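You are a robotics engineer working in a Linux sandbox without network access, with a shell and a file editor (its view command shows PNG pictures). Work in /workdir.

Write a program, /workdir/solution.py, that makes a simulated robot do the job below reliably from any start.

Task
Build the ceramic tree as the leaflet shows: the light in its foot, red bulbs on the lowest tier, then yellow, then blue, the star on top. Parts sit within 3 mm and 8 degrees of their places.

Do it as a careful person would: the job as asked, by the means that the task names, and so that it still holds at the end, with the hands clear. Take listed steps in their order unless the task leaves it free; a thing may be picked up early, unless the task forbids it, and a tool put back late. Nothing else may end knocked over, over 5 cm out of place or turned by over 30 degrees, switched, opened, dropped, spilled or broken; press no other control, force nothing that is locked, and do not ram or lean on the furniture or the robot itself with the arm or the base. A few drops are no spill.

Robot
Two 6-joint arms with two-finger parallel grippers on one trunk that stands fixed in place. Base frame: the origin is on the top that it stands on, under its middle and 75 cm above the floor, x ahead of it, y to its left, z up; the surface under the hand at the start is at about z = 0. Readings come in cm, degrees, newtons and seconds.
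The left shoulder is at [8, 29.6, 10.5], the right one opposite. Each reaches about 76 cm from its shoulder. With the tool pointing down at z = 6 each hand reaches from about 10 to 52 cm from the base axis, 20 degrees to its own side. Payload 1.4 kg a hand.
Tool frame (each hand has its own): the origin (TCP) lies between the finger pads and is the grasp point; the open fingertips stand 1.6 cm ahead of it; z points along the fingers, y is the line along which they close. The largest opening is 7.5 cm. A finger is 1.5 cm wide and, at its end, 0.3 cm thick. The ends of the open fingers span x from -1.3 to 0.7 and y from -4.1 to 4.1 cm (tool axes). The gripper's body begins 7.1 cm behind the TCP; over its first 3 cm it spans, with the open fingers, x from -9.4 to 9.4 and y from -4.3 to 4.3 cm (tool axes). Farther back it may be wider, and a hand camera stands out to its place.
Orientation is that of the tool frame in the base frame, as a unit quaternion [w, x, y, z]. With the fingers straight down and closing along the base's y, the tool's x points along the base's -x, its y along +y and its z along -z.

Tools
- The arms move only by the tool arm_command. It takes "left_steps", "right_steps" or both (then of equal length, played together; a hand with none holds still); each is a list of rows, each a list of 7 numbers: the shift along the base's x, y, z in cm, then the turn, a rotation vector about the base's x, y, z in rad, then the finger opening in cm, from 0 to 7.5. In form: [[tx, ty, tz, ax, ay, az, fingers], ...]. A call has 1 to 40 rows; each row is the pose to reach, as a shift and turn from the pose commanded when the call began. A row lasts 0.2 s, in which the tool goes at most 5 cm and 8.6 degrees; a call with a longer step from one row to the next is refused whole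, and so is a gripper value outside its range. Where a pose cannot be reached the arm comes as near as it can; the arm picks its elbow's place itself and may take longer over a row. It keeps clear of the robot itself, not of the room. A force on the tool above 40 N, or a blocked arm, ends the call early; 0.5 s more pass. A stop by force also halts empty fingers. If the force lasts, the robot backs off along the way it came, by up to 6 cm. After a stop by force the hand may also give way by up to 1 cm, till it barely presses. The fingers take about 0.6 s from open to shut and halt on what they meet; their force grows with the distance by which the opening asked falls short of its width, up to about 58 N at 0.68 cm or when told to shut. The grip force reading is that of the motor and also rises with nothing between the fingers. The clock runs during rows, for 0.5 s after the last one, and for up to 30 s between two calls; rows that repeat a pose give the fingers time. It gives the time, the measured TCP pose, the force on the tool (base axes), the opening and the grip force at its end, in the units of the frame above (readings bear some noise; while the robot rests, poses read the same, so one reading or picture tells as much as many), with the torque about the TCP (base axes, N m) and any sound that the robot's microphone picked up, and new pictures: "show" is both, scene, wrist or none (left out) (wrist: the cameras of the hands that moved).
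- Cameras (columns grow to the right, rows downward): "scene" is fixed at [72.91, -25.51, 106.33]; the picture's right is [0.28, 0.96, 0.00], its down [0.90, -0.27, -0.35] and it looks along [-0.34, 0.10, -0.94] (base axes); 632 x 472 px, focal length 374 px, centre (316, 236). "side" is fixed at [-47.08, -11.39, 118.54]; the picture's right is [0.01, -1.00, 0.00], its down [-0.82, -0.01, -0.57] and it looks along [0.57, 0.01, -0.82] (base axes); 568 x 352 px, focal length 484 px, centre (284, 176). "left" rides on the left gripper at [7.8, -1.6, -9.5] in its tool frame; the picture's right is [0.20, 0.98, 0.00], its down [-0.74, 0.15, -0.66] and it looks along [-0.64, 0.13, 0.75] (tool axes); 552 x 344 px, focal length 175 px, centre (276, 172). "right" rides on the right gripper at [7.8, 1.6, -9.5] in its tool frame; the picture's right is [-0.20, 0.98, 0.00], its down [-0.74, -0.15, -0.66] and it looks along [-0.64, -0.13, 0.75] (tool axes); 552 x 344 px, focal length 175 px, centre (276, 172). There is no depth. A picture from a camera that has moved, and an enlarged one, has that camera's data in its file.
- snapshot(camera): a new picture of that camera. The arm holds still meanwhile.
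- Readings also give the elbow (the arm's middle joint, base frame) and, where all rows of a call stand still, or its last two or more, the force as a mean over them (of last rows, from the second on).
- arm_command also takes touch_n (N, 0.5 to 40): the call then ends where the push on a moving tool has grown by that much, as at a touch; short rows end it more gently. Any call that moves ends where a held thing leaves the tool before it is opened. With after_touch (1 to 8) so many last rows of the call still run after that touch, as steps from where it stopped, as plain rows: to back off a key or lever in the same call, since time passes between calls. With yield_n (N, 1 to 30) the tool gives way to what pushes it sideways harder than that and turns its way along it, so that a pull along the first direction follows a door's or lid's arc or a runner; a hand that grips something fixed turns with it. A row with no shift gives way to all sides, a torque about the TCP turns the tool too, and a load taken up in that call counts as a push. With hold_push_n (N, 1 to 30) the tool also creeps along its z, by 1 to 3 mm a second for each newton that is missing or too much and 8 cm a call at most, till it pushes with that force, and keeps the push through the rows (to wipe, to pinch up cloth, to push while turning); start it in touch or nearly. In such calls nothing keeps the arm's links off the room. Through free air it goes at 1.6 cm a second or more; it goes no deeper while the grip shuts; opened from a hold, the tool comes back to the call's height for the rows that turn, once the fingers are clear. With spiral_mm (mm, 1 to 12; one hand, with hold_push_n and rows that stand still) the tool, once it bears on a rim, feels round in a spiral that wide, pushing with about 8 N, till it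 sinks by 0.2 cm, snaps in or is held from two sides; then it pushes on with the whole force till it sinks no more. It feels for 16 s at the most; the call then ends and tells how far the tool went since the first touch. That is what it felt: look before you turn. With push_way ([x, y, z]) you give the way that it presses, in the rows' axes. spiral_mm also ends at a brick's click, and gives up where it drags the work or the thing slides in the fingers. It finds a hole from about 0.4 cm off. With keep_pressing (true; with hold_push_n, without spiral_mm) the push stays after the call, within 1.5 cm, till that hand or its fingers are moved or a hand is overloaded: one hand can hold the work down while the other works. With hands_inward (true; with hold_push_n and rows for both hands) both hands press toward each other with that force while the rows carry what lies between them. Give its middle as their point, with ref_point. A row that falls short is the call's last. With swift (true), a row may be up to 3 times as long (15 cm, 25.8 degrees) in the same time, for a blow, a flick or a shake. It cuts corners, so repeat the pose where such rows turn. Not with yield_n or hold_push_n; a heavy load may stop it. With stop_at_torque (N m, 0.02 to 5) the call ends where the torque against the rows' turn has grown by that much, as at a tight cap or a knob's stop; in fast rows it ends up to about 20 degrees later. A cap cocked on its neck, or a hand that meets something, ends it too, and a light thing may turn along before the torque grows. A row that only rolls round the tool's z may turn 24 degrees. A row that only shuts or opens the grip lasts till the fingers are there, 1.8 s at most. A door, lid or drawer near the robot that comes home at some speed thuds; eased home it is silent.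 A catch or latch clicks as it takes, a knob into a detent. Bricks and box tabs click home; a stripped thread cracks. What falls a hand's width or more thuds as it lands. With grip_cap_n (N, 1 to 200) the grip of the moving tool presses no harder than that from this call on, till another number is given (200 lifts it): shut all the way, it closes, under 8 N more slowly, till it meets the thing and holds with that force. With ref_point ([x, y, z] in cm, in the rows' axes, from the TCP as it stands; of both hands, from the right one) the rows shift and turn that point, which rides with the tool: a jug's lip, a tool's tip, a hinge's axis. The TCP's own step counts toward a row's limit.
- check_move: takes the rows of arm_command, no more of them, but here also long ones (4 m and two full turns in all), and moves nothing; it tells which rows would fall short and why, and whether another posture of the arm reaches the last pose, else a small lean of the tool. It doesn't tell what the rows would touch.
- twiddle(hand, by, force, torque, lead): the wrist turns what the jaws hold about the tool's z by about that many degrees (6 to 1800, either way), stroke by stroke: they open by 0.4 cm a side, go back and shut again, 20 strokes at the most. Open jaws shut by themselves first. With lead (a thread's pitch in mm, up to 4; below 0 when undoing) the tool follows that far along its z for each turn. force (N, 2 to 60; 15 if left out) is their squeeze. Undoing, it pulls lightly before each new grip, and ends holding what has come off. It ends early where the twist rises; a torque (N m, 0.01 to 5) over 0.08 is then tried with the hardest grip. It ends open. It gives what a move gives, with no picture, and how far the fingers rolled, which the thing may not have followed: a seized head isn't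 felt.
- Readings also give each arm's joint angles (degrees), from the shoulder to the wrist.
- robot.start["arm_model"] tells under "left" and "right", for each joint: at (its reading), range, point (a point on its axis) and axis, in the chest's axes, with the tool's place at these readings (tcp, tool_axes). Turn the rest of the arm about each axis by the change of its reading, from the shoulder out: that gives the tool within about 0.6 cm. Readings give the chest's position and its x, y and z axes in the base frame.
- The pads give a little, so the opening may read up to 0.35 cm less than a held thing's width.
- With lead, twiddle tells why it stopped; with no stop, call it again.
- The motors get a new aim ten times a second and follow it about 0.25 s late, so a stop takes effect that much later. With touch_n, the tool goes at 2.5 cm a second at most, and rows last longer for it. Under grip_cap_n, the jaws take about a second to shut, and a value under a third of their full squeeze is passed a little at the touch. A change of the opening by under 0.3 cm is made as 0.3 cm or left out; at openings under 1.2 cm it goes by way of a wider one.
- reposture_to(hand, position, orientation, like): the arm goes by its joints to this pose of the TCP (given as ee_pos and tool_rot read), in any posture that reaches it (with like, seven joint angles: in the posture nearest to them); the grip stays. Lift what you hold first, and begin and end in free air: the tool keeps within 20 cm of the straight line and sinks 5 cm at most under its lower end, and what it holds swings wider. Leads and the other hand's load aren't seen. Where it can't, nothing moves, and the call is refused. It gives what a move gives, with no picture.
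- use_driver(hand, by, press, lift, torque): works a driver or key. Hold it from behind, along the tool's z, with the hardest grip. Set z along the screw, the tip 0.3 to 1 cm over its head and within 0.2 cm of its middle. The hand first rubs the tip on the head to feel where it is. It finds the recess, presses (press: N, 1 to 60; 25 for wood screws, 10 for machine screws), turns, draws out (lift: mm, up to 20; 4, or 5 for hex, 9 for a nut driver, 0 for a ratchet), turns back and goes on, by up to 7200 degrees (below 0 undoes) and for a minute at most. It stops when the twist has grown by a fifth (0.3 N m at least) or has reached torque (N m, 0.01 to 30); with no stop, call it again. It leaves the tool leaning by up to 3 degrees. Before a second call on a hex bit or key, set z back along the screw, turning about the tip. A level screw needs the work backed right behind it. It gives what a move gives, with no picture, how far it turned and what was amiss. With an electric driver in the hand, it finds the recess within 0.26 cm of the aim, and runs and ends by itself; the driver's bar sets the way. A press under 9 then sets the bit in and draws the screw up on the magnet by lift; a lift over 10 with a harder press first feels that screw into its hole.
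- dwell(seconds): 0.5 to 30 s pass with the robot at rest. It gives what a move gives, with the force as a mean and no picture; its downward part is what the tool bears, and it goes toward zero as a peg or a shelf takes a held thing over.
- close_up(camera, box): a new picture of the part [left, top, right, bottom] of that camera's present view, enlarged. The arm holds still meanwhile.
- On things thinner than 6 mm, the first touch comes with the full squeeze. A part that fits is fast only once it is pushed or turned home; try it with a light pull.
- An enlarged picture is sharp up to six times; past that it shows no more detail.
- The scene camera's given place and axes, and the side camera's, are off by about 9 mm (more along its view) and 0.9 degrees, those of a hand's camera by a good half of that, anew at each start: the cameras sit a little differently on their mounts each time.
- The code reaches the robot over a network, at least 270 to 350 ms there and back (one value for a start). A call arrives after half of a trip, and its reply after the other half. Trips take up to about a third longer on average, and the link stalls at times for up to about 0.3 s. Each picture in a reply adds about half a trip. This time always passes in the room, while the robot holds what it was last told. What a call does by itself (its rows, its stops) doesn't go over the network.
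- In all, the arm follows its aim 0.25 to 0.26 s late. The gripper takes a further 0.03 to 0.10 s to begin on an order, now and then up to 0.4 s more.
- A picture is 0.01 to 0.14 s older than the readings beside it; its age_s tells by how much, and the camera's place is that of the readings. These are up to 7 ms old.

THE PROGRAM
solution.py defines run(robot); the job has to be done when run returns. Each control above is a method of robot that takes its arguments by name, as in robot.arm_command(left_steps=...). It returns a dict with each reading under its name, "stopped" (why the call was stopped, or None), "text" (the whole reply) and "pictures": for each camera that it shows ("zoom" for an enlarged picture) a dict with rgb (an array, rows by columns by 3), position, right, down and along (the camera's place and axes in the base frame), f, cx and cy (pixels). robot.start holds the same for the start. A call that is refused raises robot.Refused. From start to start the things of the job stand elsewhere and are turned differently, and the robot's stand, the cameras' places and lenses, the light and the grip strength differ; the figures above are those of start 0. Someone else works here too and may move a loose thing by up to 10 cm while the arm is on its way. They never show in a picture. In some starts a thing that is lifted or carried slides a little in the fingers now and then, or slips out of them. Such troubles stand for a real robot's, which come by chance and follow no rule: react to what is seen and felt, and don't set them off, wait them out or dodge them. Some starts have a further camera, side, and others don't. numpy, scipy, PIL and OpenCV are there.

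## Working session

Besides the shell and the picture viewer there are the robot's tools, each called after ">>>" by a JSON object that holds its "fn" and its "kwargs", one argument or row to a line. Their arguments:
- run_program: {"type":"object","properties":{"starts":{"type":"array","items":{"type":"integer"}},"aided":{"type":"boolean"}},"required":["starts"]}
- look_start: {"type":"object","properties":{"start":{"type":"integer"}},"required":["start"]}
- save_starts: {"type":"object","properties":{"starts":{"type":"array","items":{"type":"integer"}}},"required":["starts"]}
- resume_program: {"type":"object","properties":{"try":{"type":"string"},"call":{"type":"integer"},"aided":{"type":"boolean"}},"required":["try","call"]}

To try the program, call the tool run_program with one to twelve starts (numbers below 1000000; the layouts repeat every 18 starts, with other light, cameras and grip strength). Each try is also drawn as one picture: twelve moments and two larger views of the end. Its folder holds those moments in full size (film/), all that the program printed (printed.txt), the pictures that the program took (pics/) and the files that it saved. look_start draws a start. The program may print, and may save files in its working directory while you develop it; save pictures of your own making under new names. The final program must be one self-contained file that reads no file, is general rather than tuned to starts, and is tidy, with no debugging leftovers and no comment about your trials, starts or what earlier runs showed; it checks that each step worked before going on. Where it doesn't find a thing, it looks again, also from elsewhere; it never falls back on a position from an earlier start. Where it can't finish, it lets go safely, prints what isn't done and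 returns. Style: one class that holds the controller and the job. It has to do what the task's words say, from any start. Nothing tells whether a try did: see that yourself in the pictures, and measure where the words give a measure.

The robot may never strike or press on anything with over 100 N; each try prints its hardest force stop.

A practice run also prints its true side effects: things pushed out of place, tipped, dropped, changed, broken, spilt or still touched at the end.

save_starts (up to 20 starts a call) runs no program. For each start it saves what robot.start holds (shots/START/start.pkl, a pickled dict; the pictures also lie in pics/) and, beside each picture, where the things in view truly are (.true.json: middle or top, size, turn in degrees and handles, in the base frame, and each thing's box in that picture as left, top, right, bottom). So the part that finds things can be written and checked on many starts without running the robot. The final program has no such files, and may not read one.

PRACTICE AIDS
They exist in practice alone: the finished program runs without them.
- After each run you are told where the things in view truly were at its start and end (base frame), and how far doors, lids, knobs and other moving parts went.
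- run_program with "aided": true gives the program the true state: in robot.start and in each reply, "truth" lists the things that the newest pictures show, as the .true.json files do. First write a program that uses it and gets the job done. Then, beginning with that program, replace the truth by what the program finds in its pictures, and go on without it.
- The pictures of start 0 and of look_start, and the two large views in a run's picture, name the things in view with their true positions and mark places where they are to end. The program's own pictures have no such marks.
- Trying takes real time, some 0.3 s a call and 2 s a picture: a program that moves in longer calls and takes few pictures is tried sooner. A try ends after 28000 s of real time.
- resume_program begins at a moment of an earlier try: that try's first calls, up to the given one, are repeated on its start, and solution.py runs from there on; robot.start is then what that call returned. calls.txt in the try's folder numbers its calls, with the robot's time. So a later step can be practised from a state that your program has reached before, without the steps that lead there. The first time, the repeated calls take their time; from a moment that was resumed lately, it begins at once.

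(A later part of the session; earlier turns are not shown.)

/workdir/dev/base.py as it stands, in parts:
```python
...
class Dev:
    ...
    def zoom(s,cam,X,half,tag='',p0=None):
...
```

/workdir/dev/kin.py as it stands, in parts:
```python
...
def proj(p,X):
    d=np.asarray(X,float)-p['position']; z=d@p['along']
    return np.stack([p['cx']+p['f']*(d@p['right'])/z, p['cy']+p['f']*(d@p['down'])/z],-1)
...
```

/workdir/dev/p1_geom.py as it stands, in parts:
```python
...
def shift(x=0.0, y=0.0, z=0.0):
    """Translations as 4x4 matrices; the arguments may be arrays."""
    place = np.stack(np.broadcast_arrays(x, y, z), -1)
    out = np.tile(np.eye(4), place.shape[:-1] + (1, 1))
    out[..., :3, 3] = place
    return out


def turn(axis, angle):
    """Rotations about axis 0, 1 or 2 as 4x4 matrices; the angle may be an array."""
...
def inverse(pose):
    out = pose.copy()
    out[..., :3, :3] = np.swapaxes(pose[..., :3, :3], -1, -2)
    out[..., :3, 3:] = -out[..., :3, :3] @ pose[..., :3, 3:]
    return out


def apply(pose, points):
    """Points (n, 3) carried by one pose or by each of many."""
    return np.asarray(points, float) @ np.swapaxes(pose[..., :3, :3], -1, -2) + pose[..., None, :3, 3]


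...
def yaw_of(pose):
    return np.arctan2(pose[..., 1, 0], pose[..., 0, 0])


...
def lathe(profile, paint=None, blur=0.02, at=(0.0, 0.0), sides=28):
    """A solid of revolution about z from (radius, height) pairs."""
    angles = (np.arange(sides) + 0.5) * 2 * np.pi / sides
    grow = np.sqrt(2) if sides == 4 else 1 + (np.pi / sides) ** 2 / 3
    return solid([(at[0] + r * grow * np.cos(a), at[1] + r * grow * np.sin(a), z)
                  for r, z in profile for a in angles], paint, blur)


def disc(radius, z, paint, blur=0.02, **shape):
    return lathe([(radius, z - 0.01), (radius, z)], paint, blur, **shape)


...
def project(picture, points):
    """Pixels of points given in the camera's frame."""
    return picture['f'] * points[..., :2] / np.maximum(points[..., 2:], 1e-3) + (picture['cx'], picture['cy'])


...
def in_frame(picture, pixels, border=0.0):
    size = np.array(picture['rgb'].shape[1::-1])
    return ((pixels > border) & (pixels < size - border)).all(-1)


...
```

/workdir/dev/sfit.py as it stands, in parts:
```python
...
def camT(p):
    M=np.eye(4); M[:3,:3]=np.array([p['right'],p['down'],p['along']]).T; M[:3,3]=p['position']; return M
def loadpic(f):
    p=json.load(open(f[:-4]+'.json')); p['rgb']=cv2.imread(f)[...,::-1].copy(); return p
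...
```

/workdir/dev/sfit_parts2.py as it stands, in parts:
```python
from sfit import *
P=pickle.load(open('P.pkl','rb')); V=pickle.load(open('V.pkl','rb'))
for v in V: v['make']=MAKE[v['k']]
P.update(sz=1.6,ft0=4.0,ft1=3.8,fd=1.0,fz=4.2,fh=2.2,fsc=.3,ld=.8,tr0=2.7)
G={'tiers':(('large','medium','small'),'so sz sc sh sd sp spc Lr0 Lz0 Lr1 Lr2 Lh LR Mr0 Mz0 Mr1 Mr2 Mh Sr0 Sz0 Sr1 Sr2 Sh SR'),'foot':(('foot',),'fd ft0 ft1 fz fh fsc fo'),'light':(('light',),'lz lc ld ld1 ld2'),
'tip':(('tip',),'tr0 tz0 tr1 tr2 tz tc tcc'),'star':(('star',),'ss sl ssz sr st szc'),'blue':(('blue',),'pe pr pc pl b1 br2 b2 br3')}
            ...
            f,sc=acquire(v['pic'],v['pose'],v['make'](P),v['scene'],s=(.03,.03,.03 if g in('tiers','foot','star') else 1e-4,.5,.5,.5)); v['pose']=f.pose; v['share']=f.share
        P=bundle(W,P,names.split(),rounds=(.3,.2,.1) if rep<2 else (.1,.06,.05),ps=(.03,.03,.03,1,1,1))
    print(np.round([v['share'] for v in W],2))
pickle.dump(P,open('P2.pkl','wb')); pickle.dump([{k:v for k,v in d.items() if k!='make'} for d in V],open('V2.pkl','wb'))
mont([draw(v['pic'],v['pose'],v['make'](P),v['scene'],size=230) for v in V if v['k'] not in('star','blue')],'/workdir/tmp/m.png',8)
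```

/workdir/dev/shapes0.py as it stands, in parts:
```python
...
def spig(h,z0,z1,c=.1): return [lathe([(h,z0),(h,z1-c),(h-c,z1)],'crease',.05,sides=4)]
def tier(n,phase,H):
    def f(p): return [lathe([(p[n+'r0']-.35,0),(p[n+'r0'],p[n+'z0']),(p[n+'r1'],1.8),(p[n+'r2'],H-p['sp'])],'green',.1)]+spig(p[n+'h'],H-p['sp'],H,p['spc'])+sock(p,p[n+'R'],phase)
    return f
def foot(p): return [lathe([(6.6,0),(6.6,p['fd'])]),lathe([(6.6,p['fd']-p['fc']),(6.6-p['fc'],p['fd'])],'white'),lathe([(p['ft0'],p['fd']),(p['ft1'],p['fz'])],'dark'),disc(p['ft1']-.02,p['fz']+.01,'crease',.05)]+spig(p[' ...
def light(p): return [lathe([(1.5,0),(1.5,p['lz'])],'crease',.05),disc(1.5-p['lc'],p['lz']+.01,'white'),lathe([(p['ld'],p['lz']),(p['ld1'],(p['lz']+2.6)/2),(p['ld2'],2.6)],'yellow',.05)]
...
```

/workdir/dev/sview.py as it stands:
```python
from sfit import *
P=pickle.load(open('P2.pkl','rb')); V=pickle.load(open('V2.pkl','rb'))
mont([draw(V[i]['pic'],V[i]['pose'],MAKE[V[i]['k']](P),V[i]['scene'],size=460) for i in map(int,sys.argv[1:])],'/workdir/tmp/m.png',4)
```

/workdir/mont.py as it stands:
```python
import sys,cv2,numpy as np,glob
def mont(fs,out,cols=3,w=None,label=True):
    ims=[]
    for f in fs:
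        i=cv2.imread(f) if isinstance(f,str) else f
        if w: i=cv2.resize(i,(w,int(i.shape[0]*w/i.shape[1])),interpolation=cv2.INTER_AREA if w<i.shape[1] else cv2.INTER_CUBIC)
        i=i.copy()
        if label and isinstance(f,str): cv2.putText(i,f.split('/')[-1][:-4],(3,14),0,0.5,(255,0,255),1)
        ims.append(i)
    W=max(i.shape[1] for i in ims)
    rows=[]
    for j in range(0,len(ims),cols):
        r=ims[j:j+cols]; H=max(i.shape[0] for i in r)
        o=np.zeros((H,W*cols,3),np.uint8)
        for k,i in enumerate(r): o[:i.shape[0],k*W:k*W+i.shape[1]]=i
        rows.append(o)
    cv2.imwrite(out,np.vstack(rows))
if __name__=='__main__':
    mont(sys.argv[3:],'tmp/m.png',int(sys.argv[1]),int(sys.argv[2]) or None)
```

View /workdir/tmp/m.png

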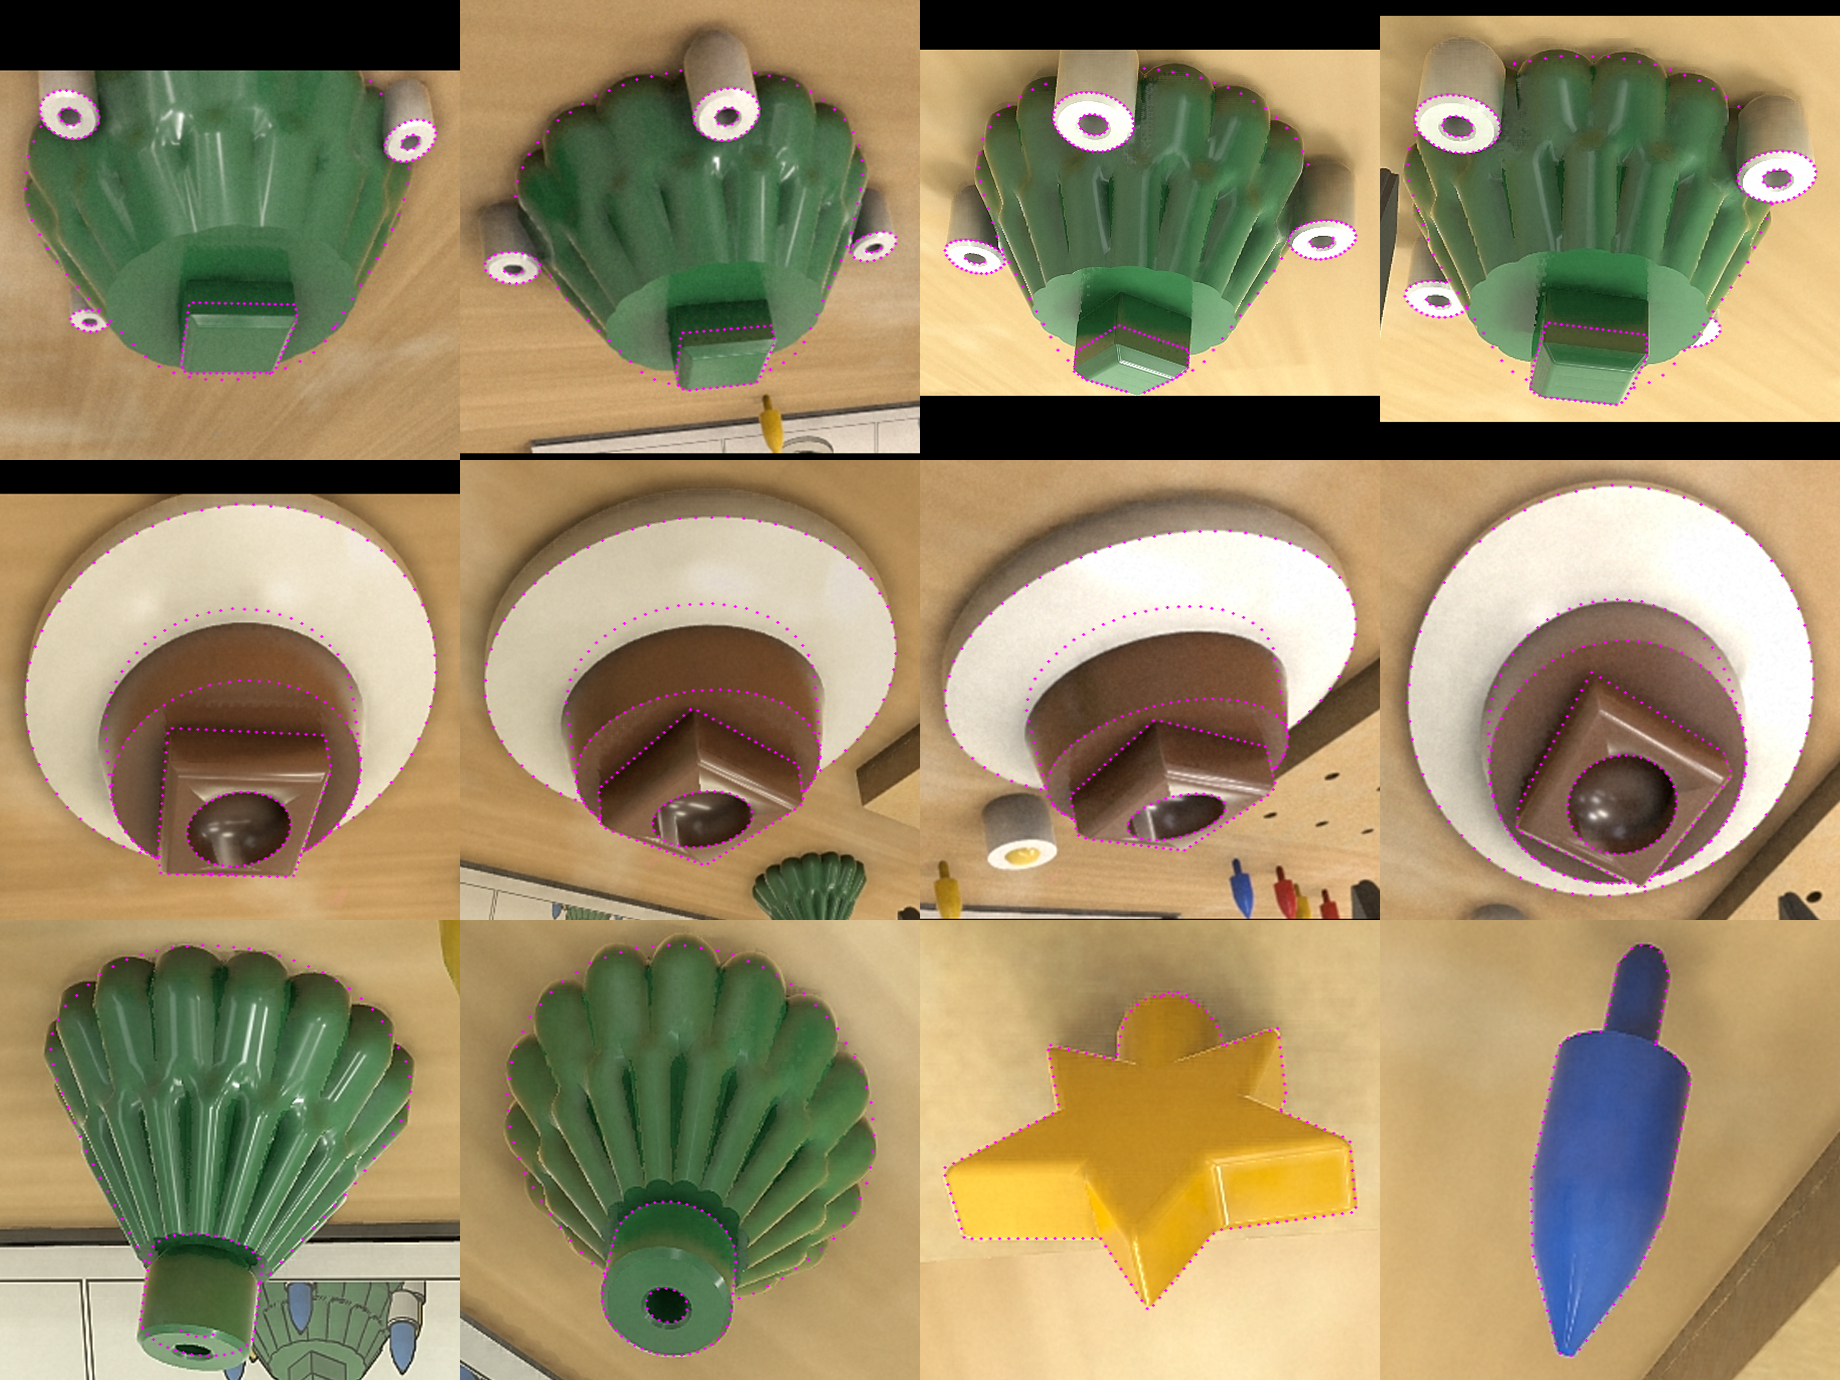

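```bash
cd /workdir/dev; python3 - <<'E'
s=open('shapes0.py').read()
s=s.replace("lathe([(6.6,p['fd']-p['fc']),(6.6-p['fc'],p['fd'])],'white'),lathe([(p['ft0'],p['fd']),","lathe([(6.6,p['fd']),(p['ft0'],p['fc'])],'white'),lathe([(p['ft0'],p['fc']),")
s=s.replace("]+spig(p[n+'h'],H-p['sp'],H,p['spc'])+","]+spig(p[n+'h'],H-p['sp'],H,p['spc'])+[disc(p[n+'h']-p['spd'],H-p['spe'],'crease',.05,sides=4)]+")
open('shapes0.py','w').write(s)
s=open('sfit_parts2.py').read()
s=s.replace("P=pickle.load(open('P.pkl','rb')); V=pickle.load(open('V.pkl','rb'))","P=pickle.load(open('P2.pkl','rb')); V=pickle.load(open('V2.pkl','rb'))")
s=s.replace("P.update(sz=1.6,ft0=4.0,ft1=3.8,fd=1.0,fz=4.2,fh=2.2,fsc=.3,ld=.8,tr0=2.7)","P.update(sp=1.6,fc=1.9,spd=0.,spe=.2,Lr2=3.9,Mr2=3.05,Sr2=2.2,sc=.07,sd=.05,tz=3.6,tr2=1.1)")
s=s.replace("'fd ft0","'fd fc ft0").replace("sp spc Lr0","sp spc spd spe Lr0").replace("P2.pkl','wb'","P3.pkl','wb'").replace("V2.pkl','wb'","V3.pkl','wb'").replace("(.3,.2,.1) if","(.15,.1,.1) if")
open('sfit_parts2.py','w').write(s)
E
sed -i 's/P2.pkl/P3.pkl/;s/V2.pkl/V3.pkl/' sview.py
export OMP_NUM_THREADS=1 OPENBLAS_NUM_THREADS=1; timeout 100 python3 -u sfit_parts2.py > /workdir/tmp/o.txt 2>&1;  awk 'NR%4==3||NR%4==0' /workdir/tmp/o.txt | head -4; python3 sview.py 25 22 26 3 12 21 10 15
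```

```text
so=0.779(0.003) sz=1.891(0.035) sc=0.141(0.023) sh=0.275(0.003) sd=0.090(0.022) sp=1.537(0.030) spc=0.199(0.039) spd=-0.041(0.008) spe=0.241(0.029) Lr0=6.814(0.030) Lz0=0.363(0.064) Lr1=5.947(0.300) Lr2=4.359(0.039) Lh=1.793(0.010) LR=7.157(0.026) Mr0=5.405(0.025) Mz0=0.210(0.059) Mr1=4.677(0.050) Mr2=3.374(0.036) Mh=1.378(0.008) Sr0=4.099(0.028) Sz0=0.175(0.059) Sr1=3.519(0.036) Sr2=2.493(0.033) Sh=1.017(0.008) SR=4.455(0.016) | median 0.26
[0.89 0.96 0.64 0.9  0.94 0.98 0.92 0.98 0.98 0.95 0.97 0.9  0.95 0.93 0.99 0.96 0.98 0.9 ]
fd=1.210(0.016) fc=2.210(0.017) ft0=4.279(0.006) ft1=3.894(0.005) fz=3.989(0.015) fh=2.272(0.008) fsc=0.240(0.024) fo=1.572(0.009) | median 0.32
[0.9  0.94 0.95 0.94 0.92 0.93]
```

View /workdir/tmp/m.png

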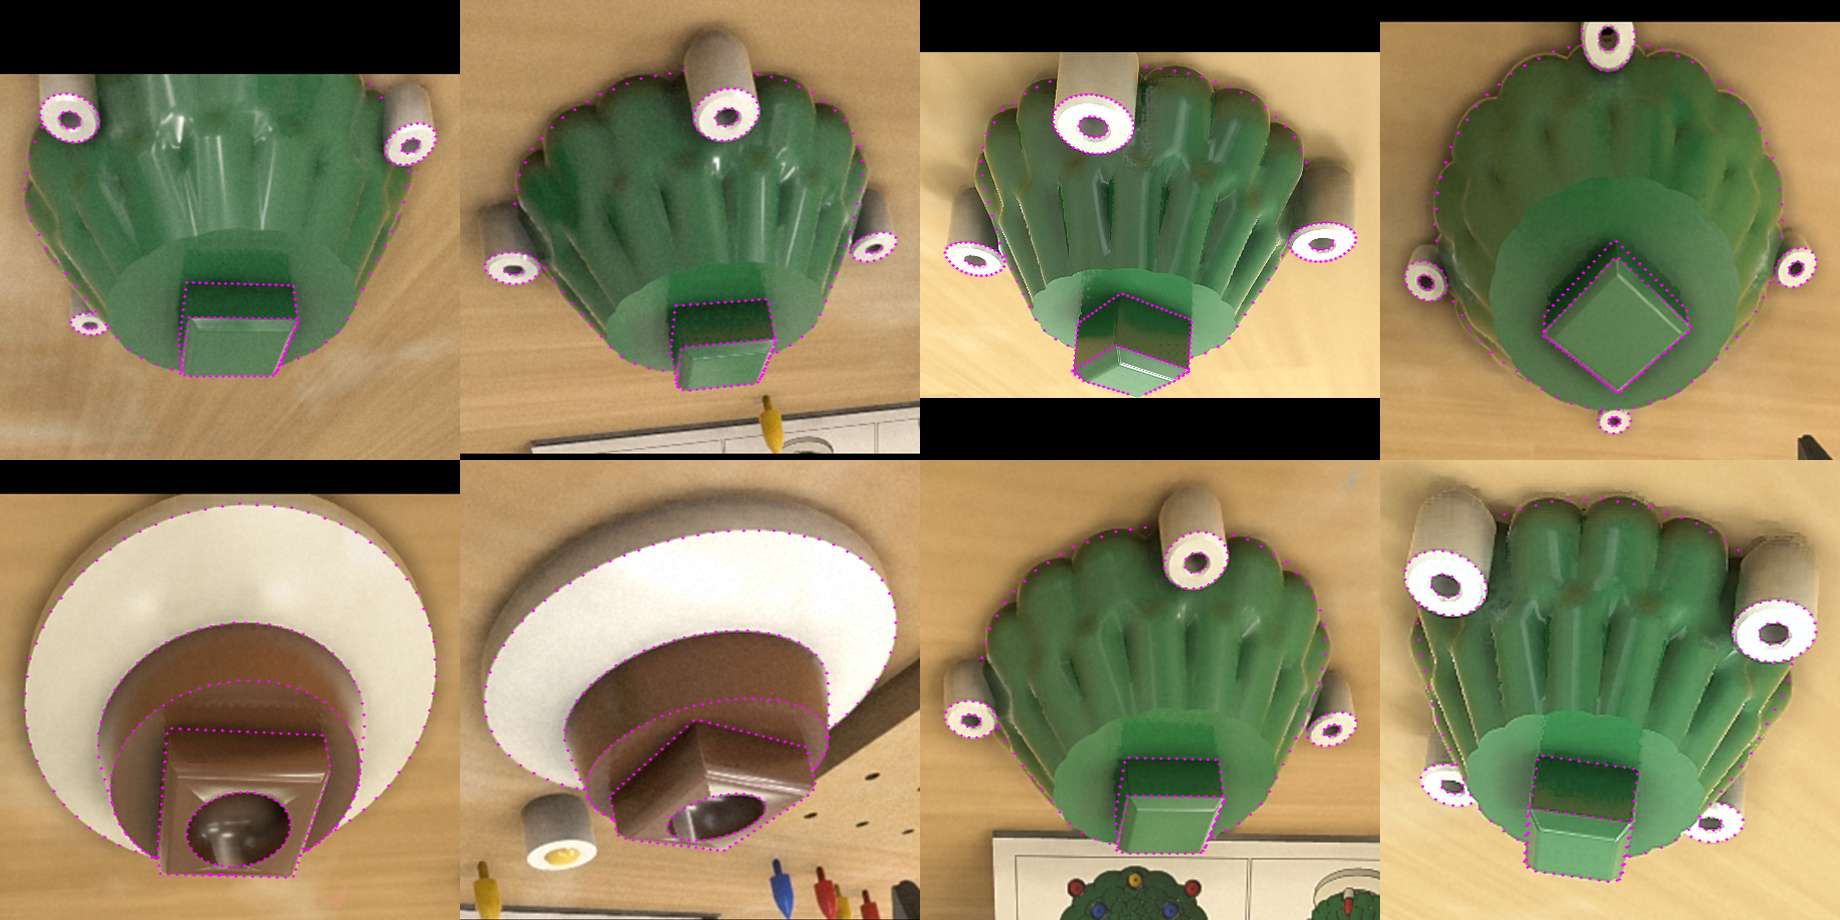

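```bash
cd /workdir/dev
python3 - <<'E'
import pickle,cv2,sys,numpy as np; sys.path.insert(0,'/workdir')
from kin import *; from mont import mont
L=pickle.load(open('/workdir/runs/005_start12/log.pkl','rb')); ims=[]
for k in (36,44,48):
    p=L[k]['pic']; s=22
    xs=46-np.arange(20*s)/s; ys=32-np.arange(28*s)/s
    X=np.stack(np.broadcast_arrays(xs[:,None],ys[None,:],1.7),-1); u=proj(p,X).astype(np.float32)-.5
    ims.append(cv2.remap(p['rgb'][...,::-1].copy(),u[...,0],u[...,1],cv2.INTER_CUBIC))
mont(ims,'/workdir/tmp/m.png',3)
R=pickle.load(open('/workdir/runs/008_start31/rec.pkl','rb')); print(len(R),R[0])
print({k:round(v,3) for k,v in pickle.load(open('P3.pkl','rb')).items()})
E
cat /workdir/solution.py
```

```text
73 {'left': (array([-0.19, -0.14,  1.79,  1.1 , -0.  ,  0.01]), array([-0.18, -0.14,  1.8 ,  1.11,  0.  ,  0.02]), array([-0.18, -0.14,  1.8 ,  1.11,  0.  ,  0.02]), array([[-0.92,  0.19,  0.35, 33.38],
       [ 0.18,  0.98, -0.07, 25.06],
       [-0.36,  0.  , -0.93, 16.3 ],
       [ 0.  ,  0.  ,  0.  ,  1.  ]])), 'right': (array([ 0.19, -0.14,  1.79,  1.1 ,  0.  , -0.01]), array([ 0.19, -0.14,  1.81,  1.11, -0.  , -0.  ]), array([ 0.19, -0.14,  1.81,  1.11, -0.  , -0.  ]), array([[ -0.92,  -0.19,   0.35,  33.3 ],
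       [ -0.18,   0.98,   0.07, -24.84],
       [ -0.36,  -0.  ,  -0.93,  16.2 ],
       [  0.  ,   0.  ,   0.  ,   1.  ]]))}
{'so': np.float64(0.779), 'sz': np.float64(1.891), 'sc': np.float64(0.141), 'sh': np.float64(0.275), 'sd': np.float64(0.09), 'sp': np.float64(1.537), 'spc': np.float64(0.199), 'Lr0': np.float64(6.814), 'Lz0': np.float64(0.363), 'Lr1': np.float64(5.947), 'Lr2': np.float64(4.359), 'Lh': np.float64(1.793), 'LR': np.float64(7.157), 'Mr0': np.float64(5.405), 'Mz0': np.float64(0.21), 'Mr1': np.float64(4.677), 'Mr2': np.float64(3.374), 'Mh': np.float64(1.378), 'MR': 5.75, 'Sr0': np.float64(4.099), 'Sz0': np.float64(0.175), 'Sr1': np.float64(3.519), 'Sr2': np.float64(2.493), 'Sh': np.float64(1.017), 'SR': np.float64(4.455), 'fd': np.float64(1.21), 'fc': np.float64(2.21), 'ft0': np.float64(4.279), 'ft1': np.float64(3.894), 'fz': np.float64(3.989), 'fh': np.float64(2.272), 'fsc': np.float64(0.24), 'fo': np.float64(1.572), 'lz': np.float64(2.079), 'lc': np.float64(-0.001), 'ld': np.float64(0.791), 'ld1': np.float64(0.581), 'ld2': np.float64(0.15), 'pe': np.float64(0.146), 'pr': np.float64(0.231), 'pc': np.float64(0.162), 'pl': np.float64(1.067), 'br': 0.6, 'b1': np.float64(2.273), 'br2': np.float64(0.47), 'b2': np.float64(2.868), 'br3': np.float64(0.081), 'tr0': np.float64(2.885), 'tz0': np.float64(0.735), 'tr1': np.float64(2.292), 'tr2': np.float64(1.246), 'tz': np.float64(3.425), 'tc': np.float64(0.879), 'tcc': np.float64(0.108), 'th': 0.29, 'ss': np.float64(0.522), 'sl': np.float64(0.834), 'ssz': np.float64(2.484), 'szc': np.float64(2.953), 'sR': 1.98, 'sr': np.float64(0.944), 'st': np.float64(0.359), 'f0z': np.float64(1.208), 'f0a': np.float64(0.739), 'f0b': np.float64(-0.277), 'f0t': np.float64(0.283), 'f1z': 1.0, 'f1a': np.float64(0.724), 'f1b': np.float64(-0.55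), 'f1t': np.float64(0.318), 'f2z': np.float64(-0.053), 'f2a': np.float64(0.644), 'f2b': np.float64(-1.702), 'f2t': np.float64(0.534), 'f3z': np.float64(-1.438), 'f3a': np.float64(0.738), 'f3b': np.float64(-2.837), 'f3t': np.float64(0.756), 'f4a': np.float64(0.732), 'f4b': np.float64(-6.038), 'f4t': np.float64(2.421), 'f9w': np.float64(-0.041), 'f9i': np.float64(0.303), 'spd': np.float64(-0.041), 'spe': np.float64(0.241)}
import sys; sys.path.insert(0,'/workdir/dev')
from base import *
import cv2
sys.stdout=open('dbg.txt','w',buffering=1)
def run(robot):
    D=Dev(robot); rng=np.random.default_rng(0); rec=[]
    for h in BASE:
        M=D.cmd[h].copy(); M[:3,:3]=att(0,np.radians(20)); M[:3,3]=BASE[h]+[27,0,22]; D.joint(h,M)
    def both(q,w=None,n=1):
        rows={}
        for h in BASE:
            qq=q*([1,1,1,1,1,1] if h=='right' else [-1,1,1,1,-1,-1]); P=fk(h,qq); C=D.cmd[h]
            rows[h+'_steps']=[[*map(float,P[:3,3]-C[:3,3]),*map(float,logR(P[:3,:3]@C[:3,:3].T)),w if w is not None else 7.5]]*n; D.cmd[h]=P
        D.r=robot.arm_command(**rows)
        rec.append({h:(ik(h,D.cmd[h]),ik(h,D.meas(h)),qread(h,D.r),D.meas(h)) for h in BASE})
    q0=ik('right',T(att(.2,np.radians(20)),BASE['right']+[27,5,16]))
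    for h in BASE: D.joint(h,fk(h,q0*([1,1,1,1,1,1] if h=='right' else [-1,1,1,1,-1,-1])))
    q=q0.copy(); sg=np.ones(6)
    for i in range(70):
        flip=rng.random(6)<.3; sg=np.where(flip,-sg,sg); sg=np.where(np.abs(q-q0)>.04,np.sign(q0-q),sg)
        q=q+sg*np.radians(rng.choice([0,.05,.1,.2,.4,.8,1.2],6)); both(q)
    for i in range(3): both(q)
    pickle.dump(rec,open('rec.pkl','wb'))
    for h in BASE:
        for w in (7.5,5,2.5,1.2):
            D.line(h,D.cmd[h],w=w)
            for box in ([184,110,368,225],[138,110,414,282]):
                z=robot.close_up(camera=h,box=box)['pictures']['zoom']; D.log.append(dict(tag=('finger',D.r[h+'_grip_width']),cam=h,pic=z))
        D.line(h,D.cmd[h],w=7.5)
    D.save()
    tr={t['name']:t for t in robot.start['truth']}
    h='right'
    for name,half,views in (('tree foot',7.5,[(0,12,23),(-30,10,24),(35,25,24),(0,45,28),(60,0,25)]),('medium tree tier',6.5,[(0,48,26),(-25,45,26)]),('large tree tier',7.5,[(50,40,27),(-50,40,27)])):
        X=np.array(tr[name]['centre'])
        for dpsi,th,d in views:
            M=D.lookpose(h,X,azim(h,X)+np.radians(dpsi),np.radians(th),d,px=(276,90)); q=ik(h,M)
            if margin(h,q)<1 or M[2,3]<9.5: print('skip',X,dpsi,th,M[2,3],margin(h,q)); continue
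            D.joint(h,M); D.zoom(h,X,half+1,tag=(name,))
    D.save()
```

View /workdir/tmp/m.png

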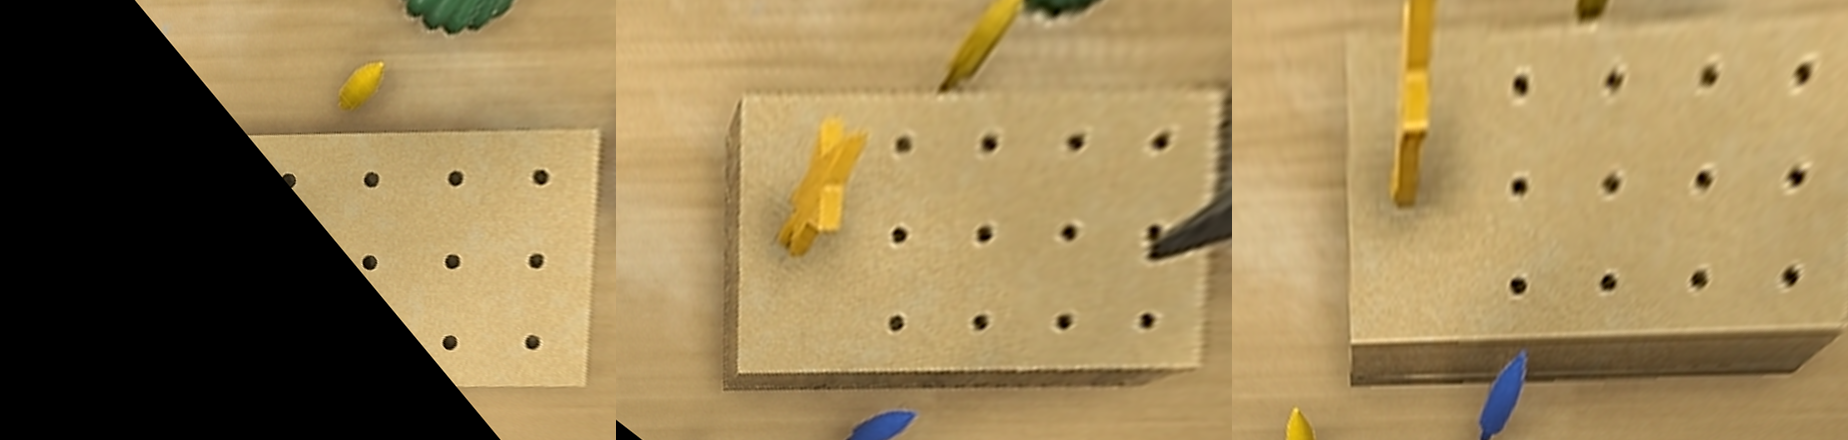

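```bash
cd /workdir/dev; cat > leaf1.py <<'E'
from sfit import *
import glob,time
LEAN=58*DEG
SHEET=turn(1,np.pi/2-LEAN)   # sheet frame: y to the left, z up the sheet
INK=[(-4.7,21.8),(-15,19.3),(15,12),(5,11),(-5,10.5),(-15,9.8),(15,2.6),(-5,4.3),(-15,4.3),(-13,4.3),(-17,4.3)]
PAPER=[(y,z) for y in (-19,-10,0,10,19) for z in (3,13,21)]+[(-10,27.5),(-18,27.5)]
def colours(rgb):
    r,g,b=np.moveaxis(cv2.GaussianBlur(rgb,(0,0),.8).astype(np.float32)+6,2,0)
    return dict(green=(g>1.1*r)&(g>1.1*b),paper=(b>.7*r)&(b<1.1*r)&(g>120),wood=(b<.66*r)&(g>.62*r)&(g<.92*r)&(b>.45*g))
def find(pics):
    marks={'green':apply(SHEET,[(0,y,z) for y,z in INK]),'paper':apply(SHEET,[(0,y,z) for y,z in PAPER]),'wood':np.array([(-2.,y,0) for y in range(-20,21,8)])}
    masks=[colours(p['rgb']) for p in pics]
    best=np.array([45.,0,0]); span=np.array([60,80,np.pi*.75]); step=np.array([2.5,2.5,7.5*DEG])
    for level in range(3):
        grid=best+np.array(list(itertools.product(*(np.arange(-a,a+1e-6,b) for a,b in zip(span,step)))))
        poses=shift(grid[:,0],grid[:,1])@turn(2,grid[:,2]); score=np.zeros(len(grid))
        for p,m in zip(pics,masks):
            local=inverse(camT(p))@poses; facing=(local[:,:3,3]*(local[:,:3,:3]@SHEET[:3,0])).sum(1)>0
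            for name,pts in marks.items():
                px=project(p,apply(local,pts)); ok=in_frame(p,px)&facing[:,None]
                im=cv2.blur(m[name].astype(np.float32),(5,5)); im-=im.mean()
                i=np.where(ok[...,None],px,0).astype(int)
                score+=(im[i[...,1],i[...,0]]*ok).sum(1)*(2.5 if name=='green' else 1)
        best=grid[score.argmax()]; span=step*1.5; step=step/3
    return poses[score.argmax()],score.max()
if __name__=='__main__':
  ims=[]
  for n in range(18):
    s=pickle.load(open(f'/workdir/shots/{n}/start.pkl','rb')); t=time.time(); o=[]
    for cams in (('scene',),('scene','left','right'),('side',)):
        W,sc=find([s['pictures'][c] for c in cams]); o.append('%5.1f %5.1f %4.0f (%2.0f)'%(*W[:2,3],yaw_of(W)/DEG,sc))
    print(n,' | '.join(o),round(time.time()-t,1))
E
export OMP_NUM_THREADS=1 OPENBLAS_NUM_THREADS=1; timeout 500 python3 leaf1.py
```

```text
0  52.8  -8.3   45 (26) |  52.8  -7.5   44 (32) |  56.9  -6.1   47 (32) 1.6
1  53.3  -6.9   48 (24) |  53.1  -6.9   49 (42) |  52.8  -7.8   46 (21) 1.4
2  58.6  -9.7   44 (26) |  60.0 -11.1   49 (40) |  40.0   2.2   11 (16) 1.4
3  58.6  -6.4   40 (23) |  58.9  -8.1   52 (39) |  55.6  -7.2   47 (26) 1.5
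4  48.6  -7.8   46 (35) |  51.7  -8.1   45 (48) |  49.7  -7.2   43 (15) 1.5
5  49.7  25.0   95 (28) |  63.6 -13.9   57 (36) |  85.6  -2.2  -61 (15) 1.5
6  55.8  26.4   91 (32) |  57.8  20.6   51 (39) |  56.1  23.6   92 (22) 1.4
7  59.2 -10.0   47 (32) |  57.8 -10.6   46 (46) |  64.7 -41.4 -116 (21) 1.4
8  54.7 -10.3   45 (33) |  55.3  -9.7   42 (52) |  56.1  -6.7   47 (17) 1.5
9  52.2  -7.2   46 (35) |  51.4  -7.5   45 (52) |  55.0  -6.9   41 (17) 1.4
10  59.2  -1.9    7 (28) |  48.6  -4.2  -48 (33) |  53.3  -4.2    2 (17) 1.5
11  51.9  -1.1   45 (37) |  50.0  -2.8   46 (58) |  50.0  -2.8   41 (18) 1.5
12  57.8  -1.9    5 (26) |  68.9   5.3  -48 (34) |  53.1  -4.7    7 (17) 1.4
13  57.2 -13.3  -10 (23) |  52.2  -4.4    9 (27) |  74.7   2.8   78 (18) 1.6
14  52.8  -6.9   47 (38) |  53.1  -6.7   47 (56) |  54.4  -7.2   48 (24) 1.4
15  60.8  -6.4   42 (21) |  57.8  -6.4   43 (30) |  53.9  -8.1   46 (18) 1.4
16  56.9 -10.6   46 (36) |  57.2 -10.3   46 (57) |  55.0  -8.6   49 (26) 1.4
17  56.1 -11.4   45 (35) |  55.6 -11.1   45 (68) |  55.3  -9.4   43 (21) 1.5
```

```bash
cd /workdir/dev; cat > leaf2.py <<'E'
from sfit import *
import glob
fs=sorted(glob.glob('/workdir/runs/002_start14/pics/*zoom.png')); print([(f[-12:-9],loadpic(f)['f']) for f in fs])
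p=pickle.load(open('/workdir/shots/14/start.pkl','rb'))['pictures']['scene']
im=cv2.resize(p['rgb'][:260,90:370,::-1],None,fx=4,fy=4,interpolation=cv2.INTER_CUBIC)
p=pickle.load(open('/workdir/shots/4/start.pkl','rb'))['pictures']['scene']
im2=cv2.resize(p['rgb'][70:330,100:310,::-1],None,fx=4,fy=4,interpolation=cv2.INTER_CUBIC)
cv2.imwrite('/workdir/tmp/m.png',np.hstack([im,im2]))
E
python3 leaf2.py
```

```text
[('001', 1172.8), ('002', 2345.6), ('003', 2345.6), ('004', 2165.2), ('005', 2345.6), ('006', 3127.4), ('007', 3127.4), ('008', 3127.4), ('009', 3127.4), ('010', 3127.4)]
```

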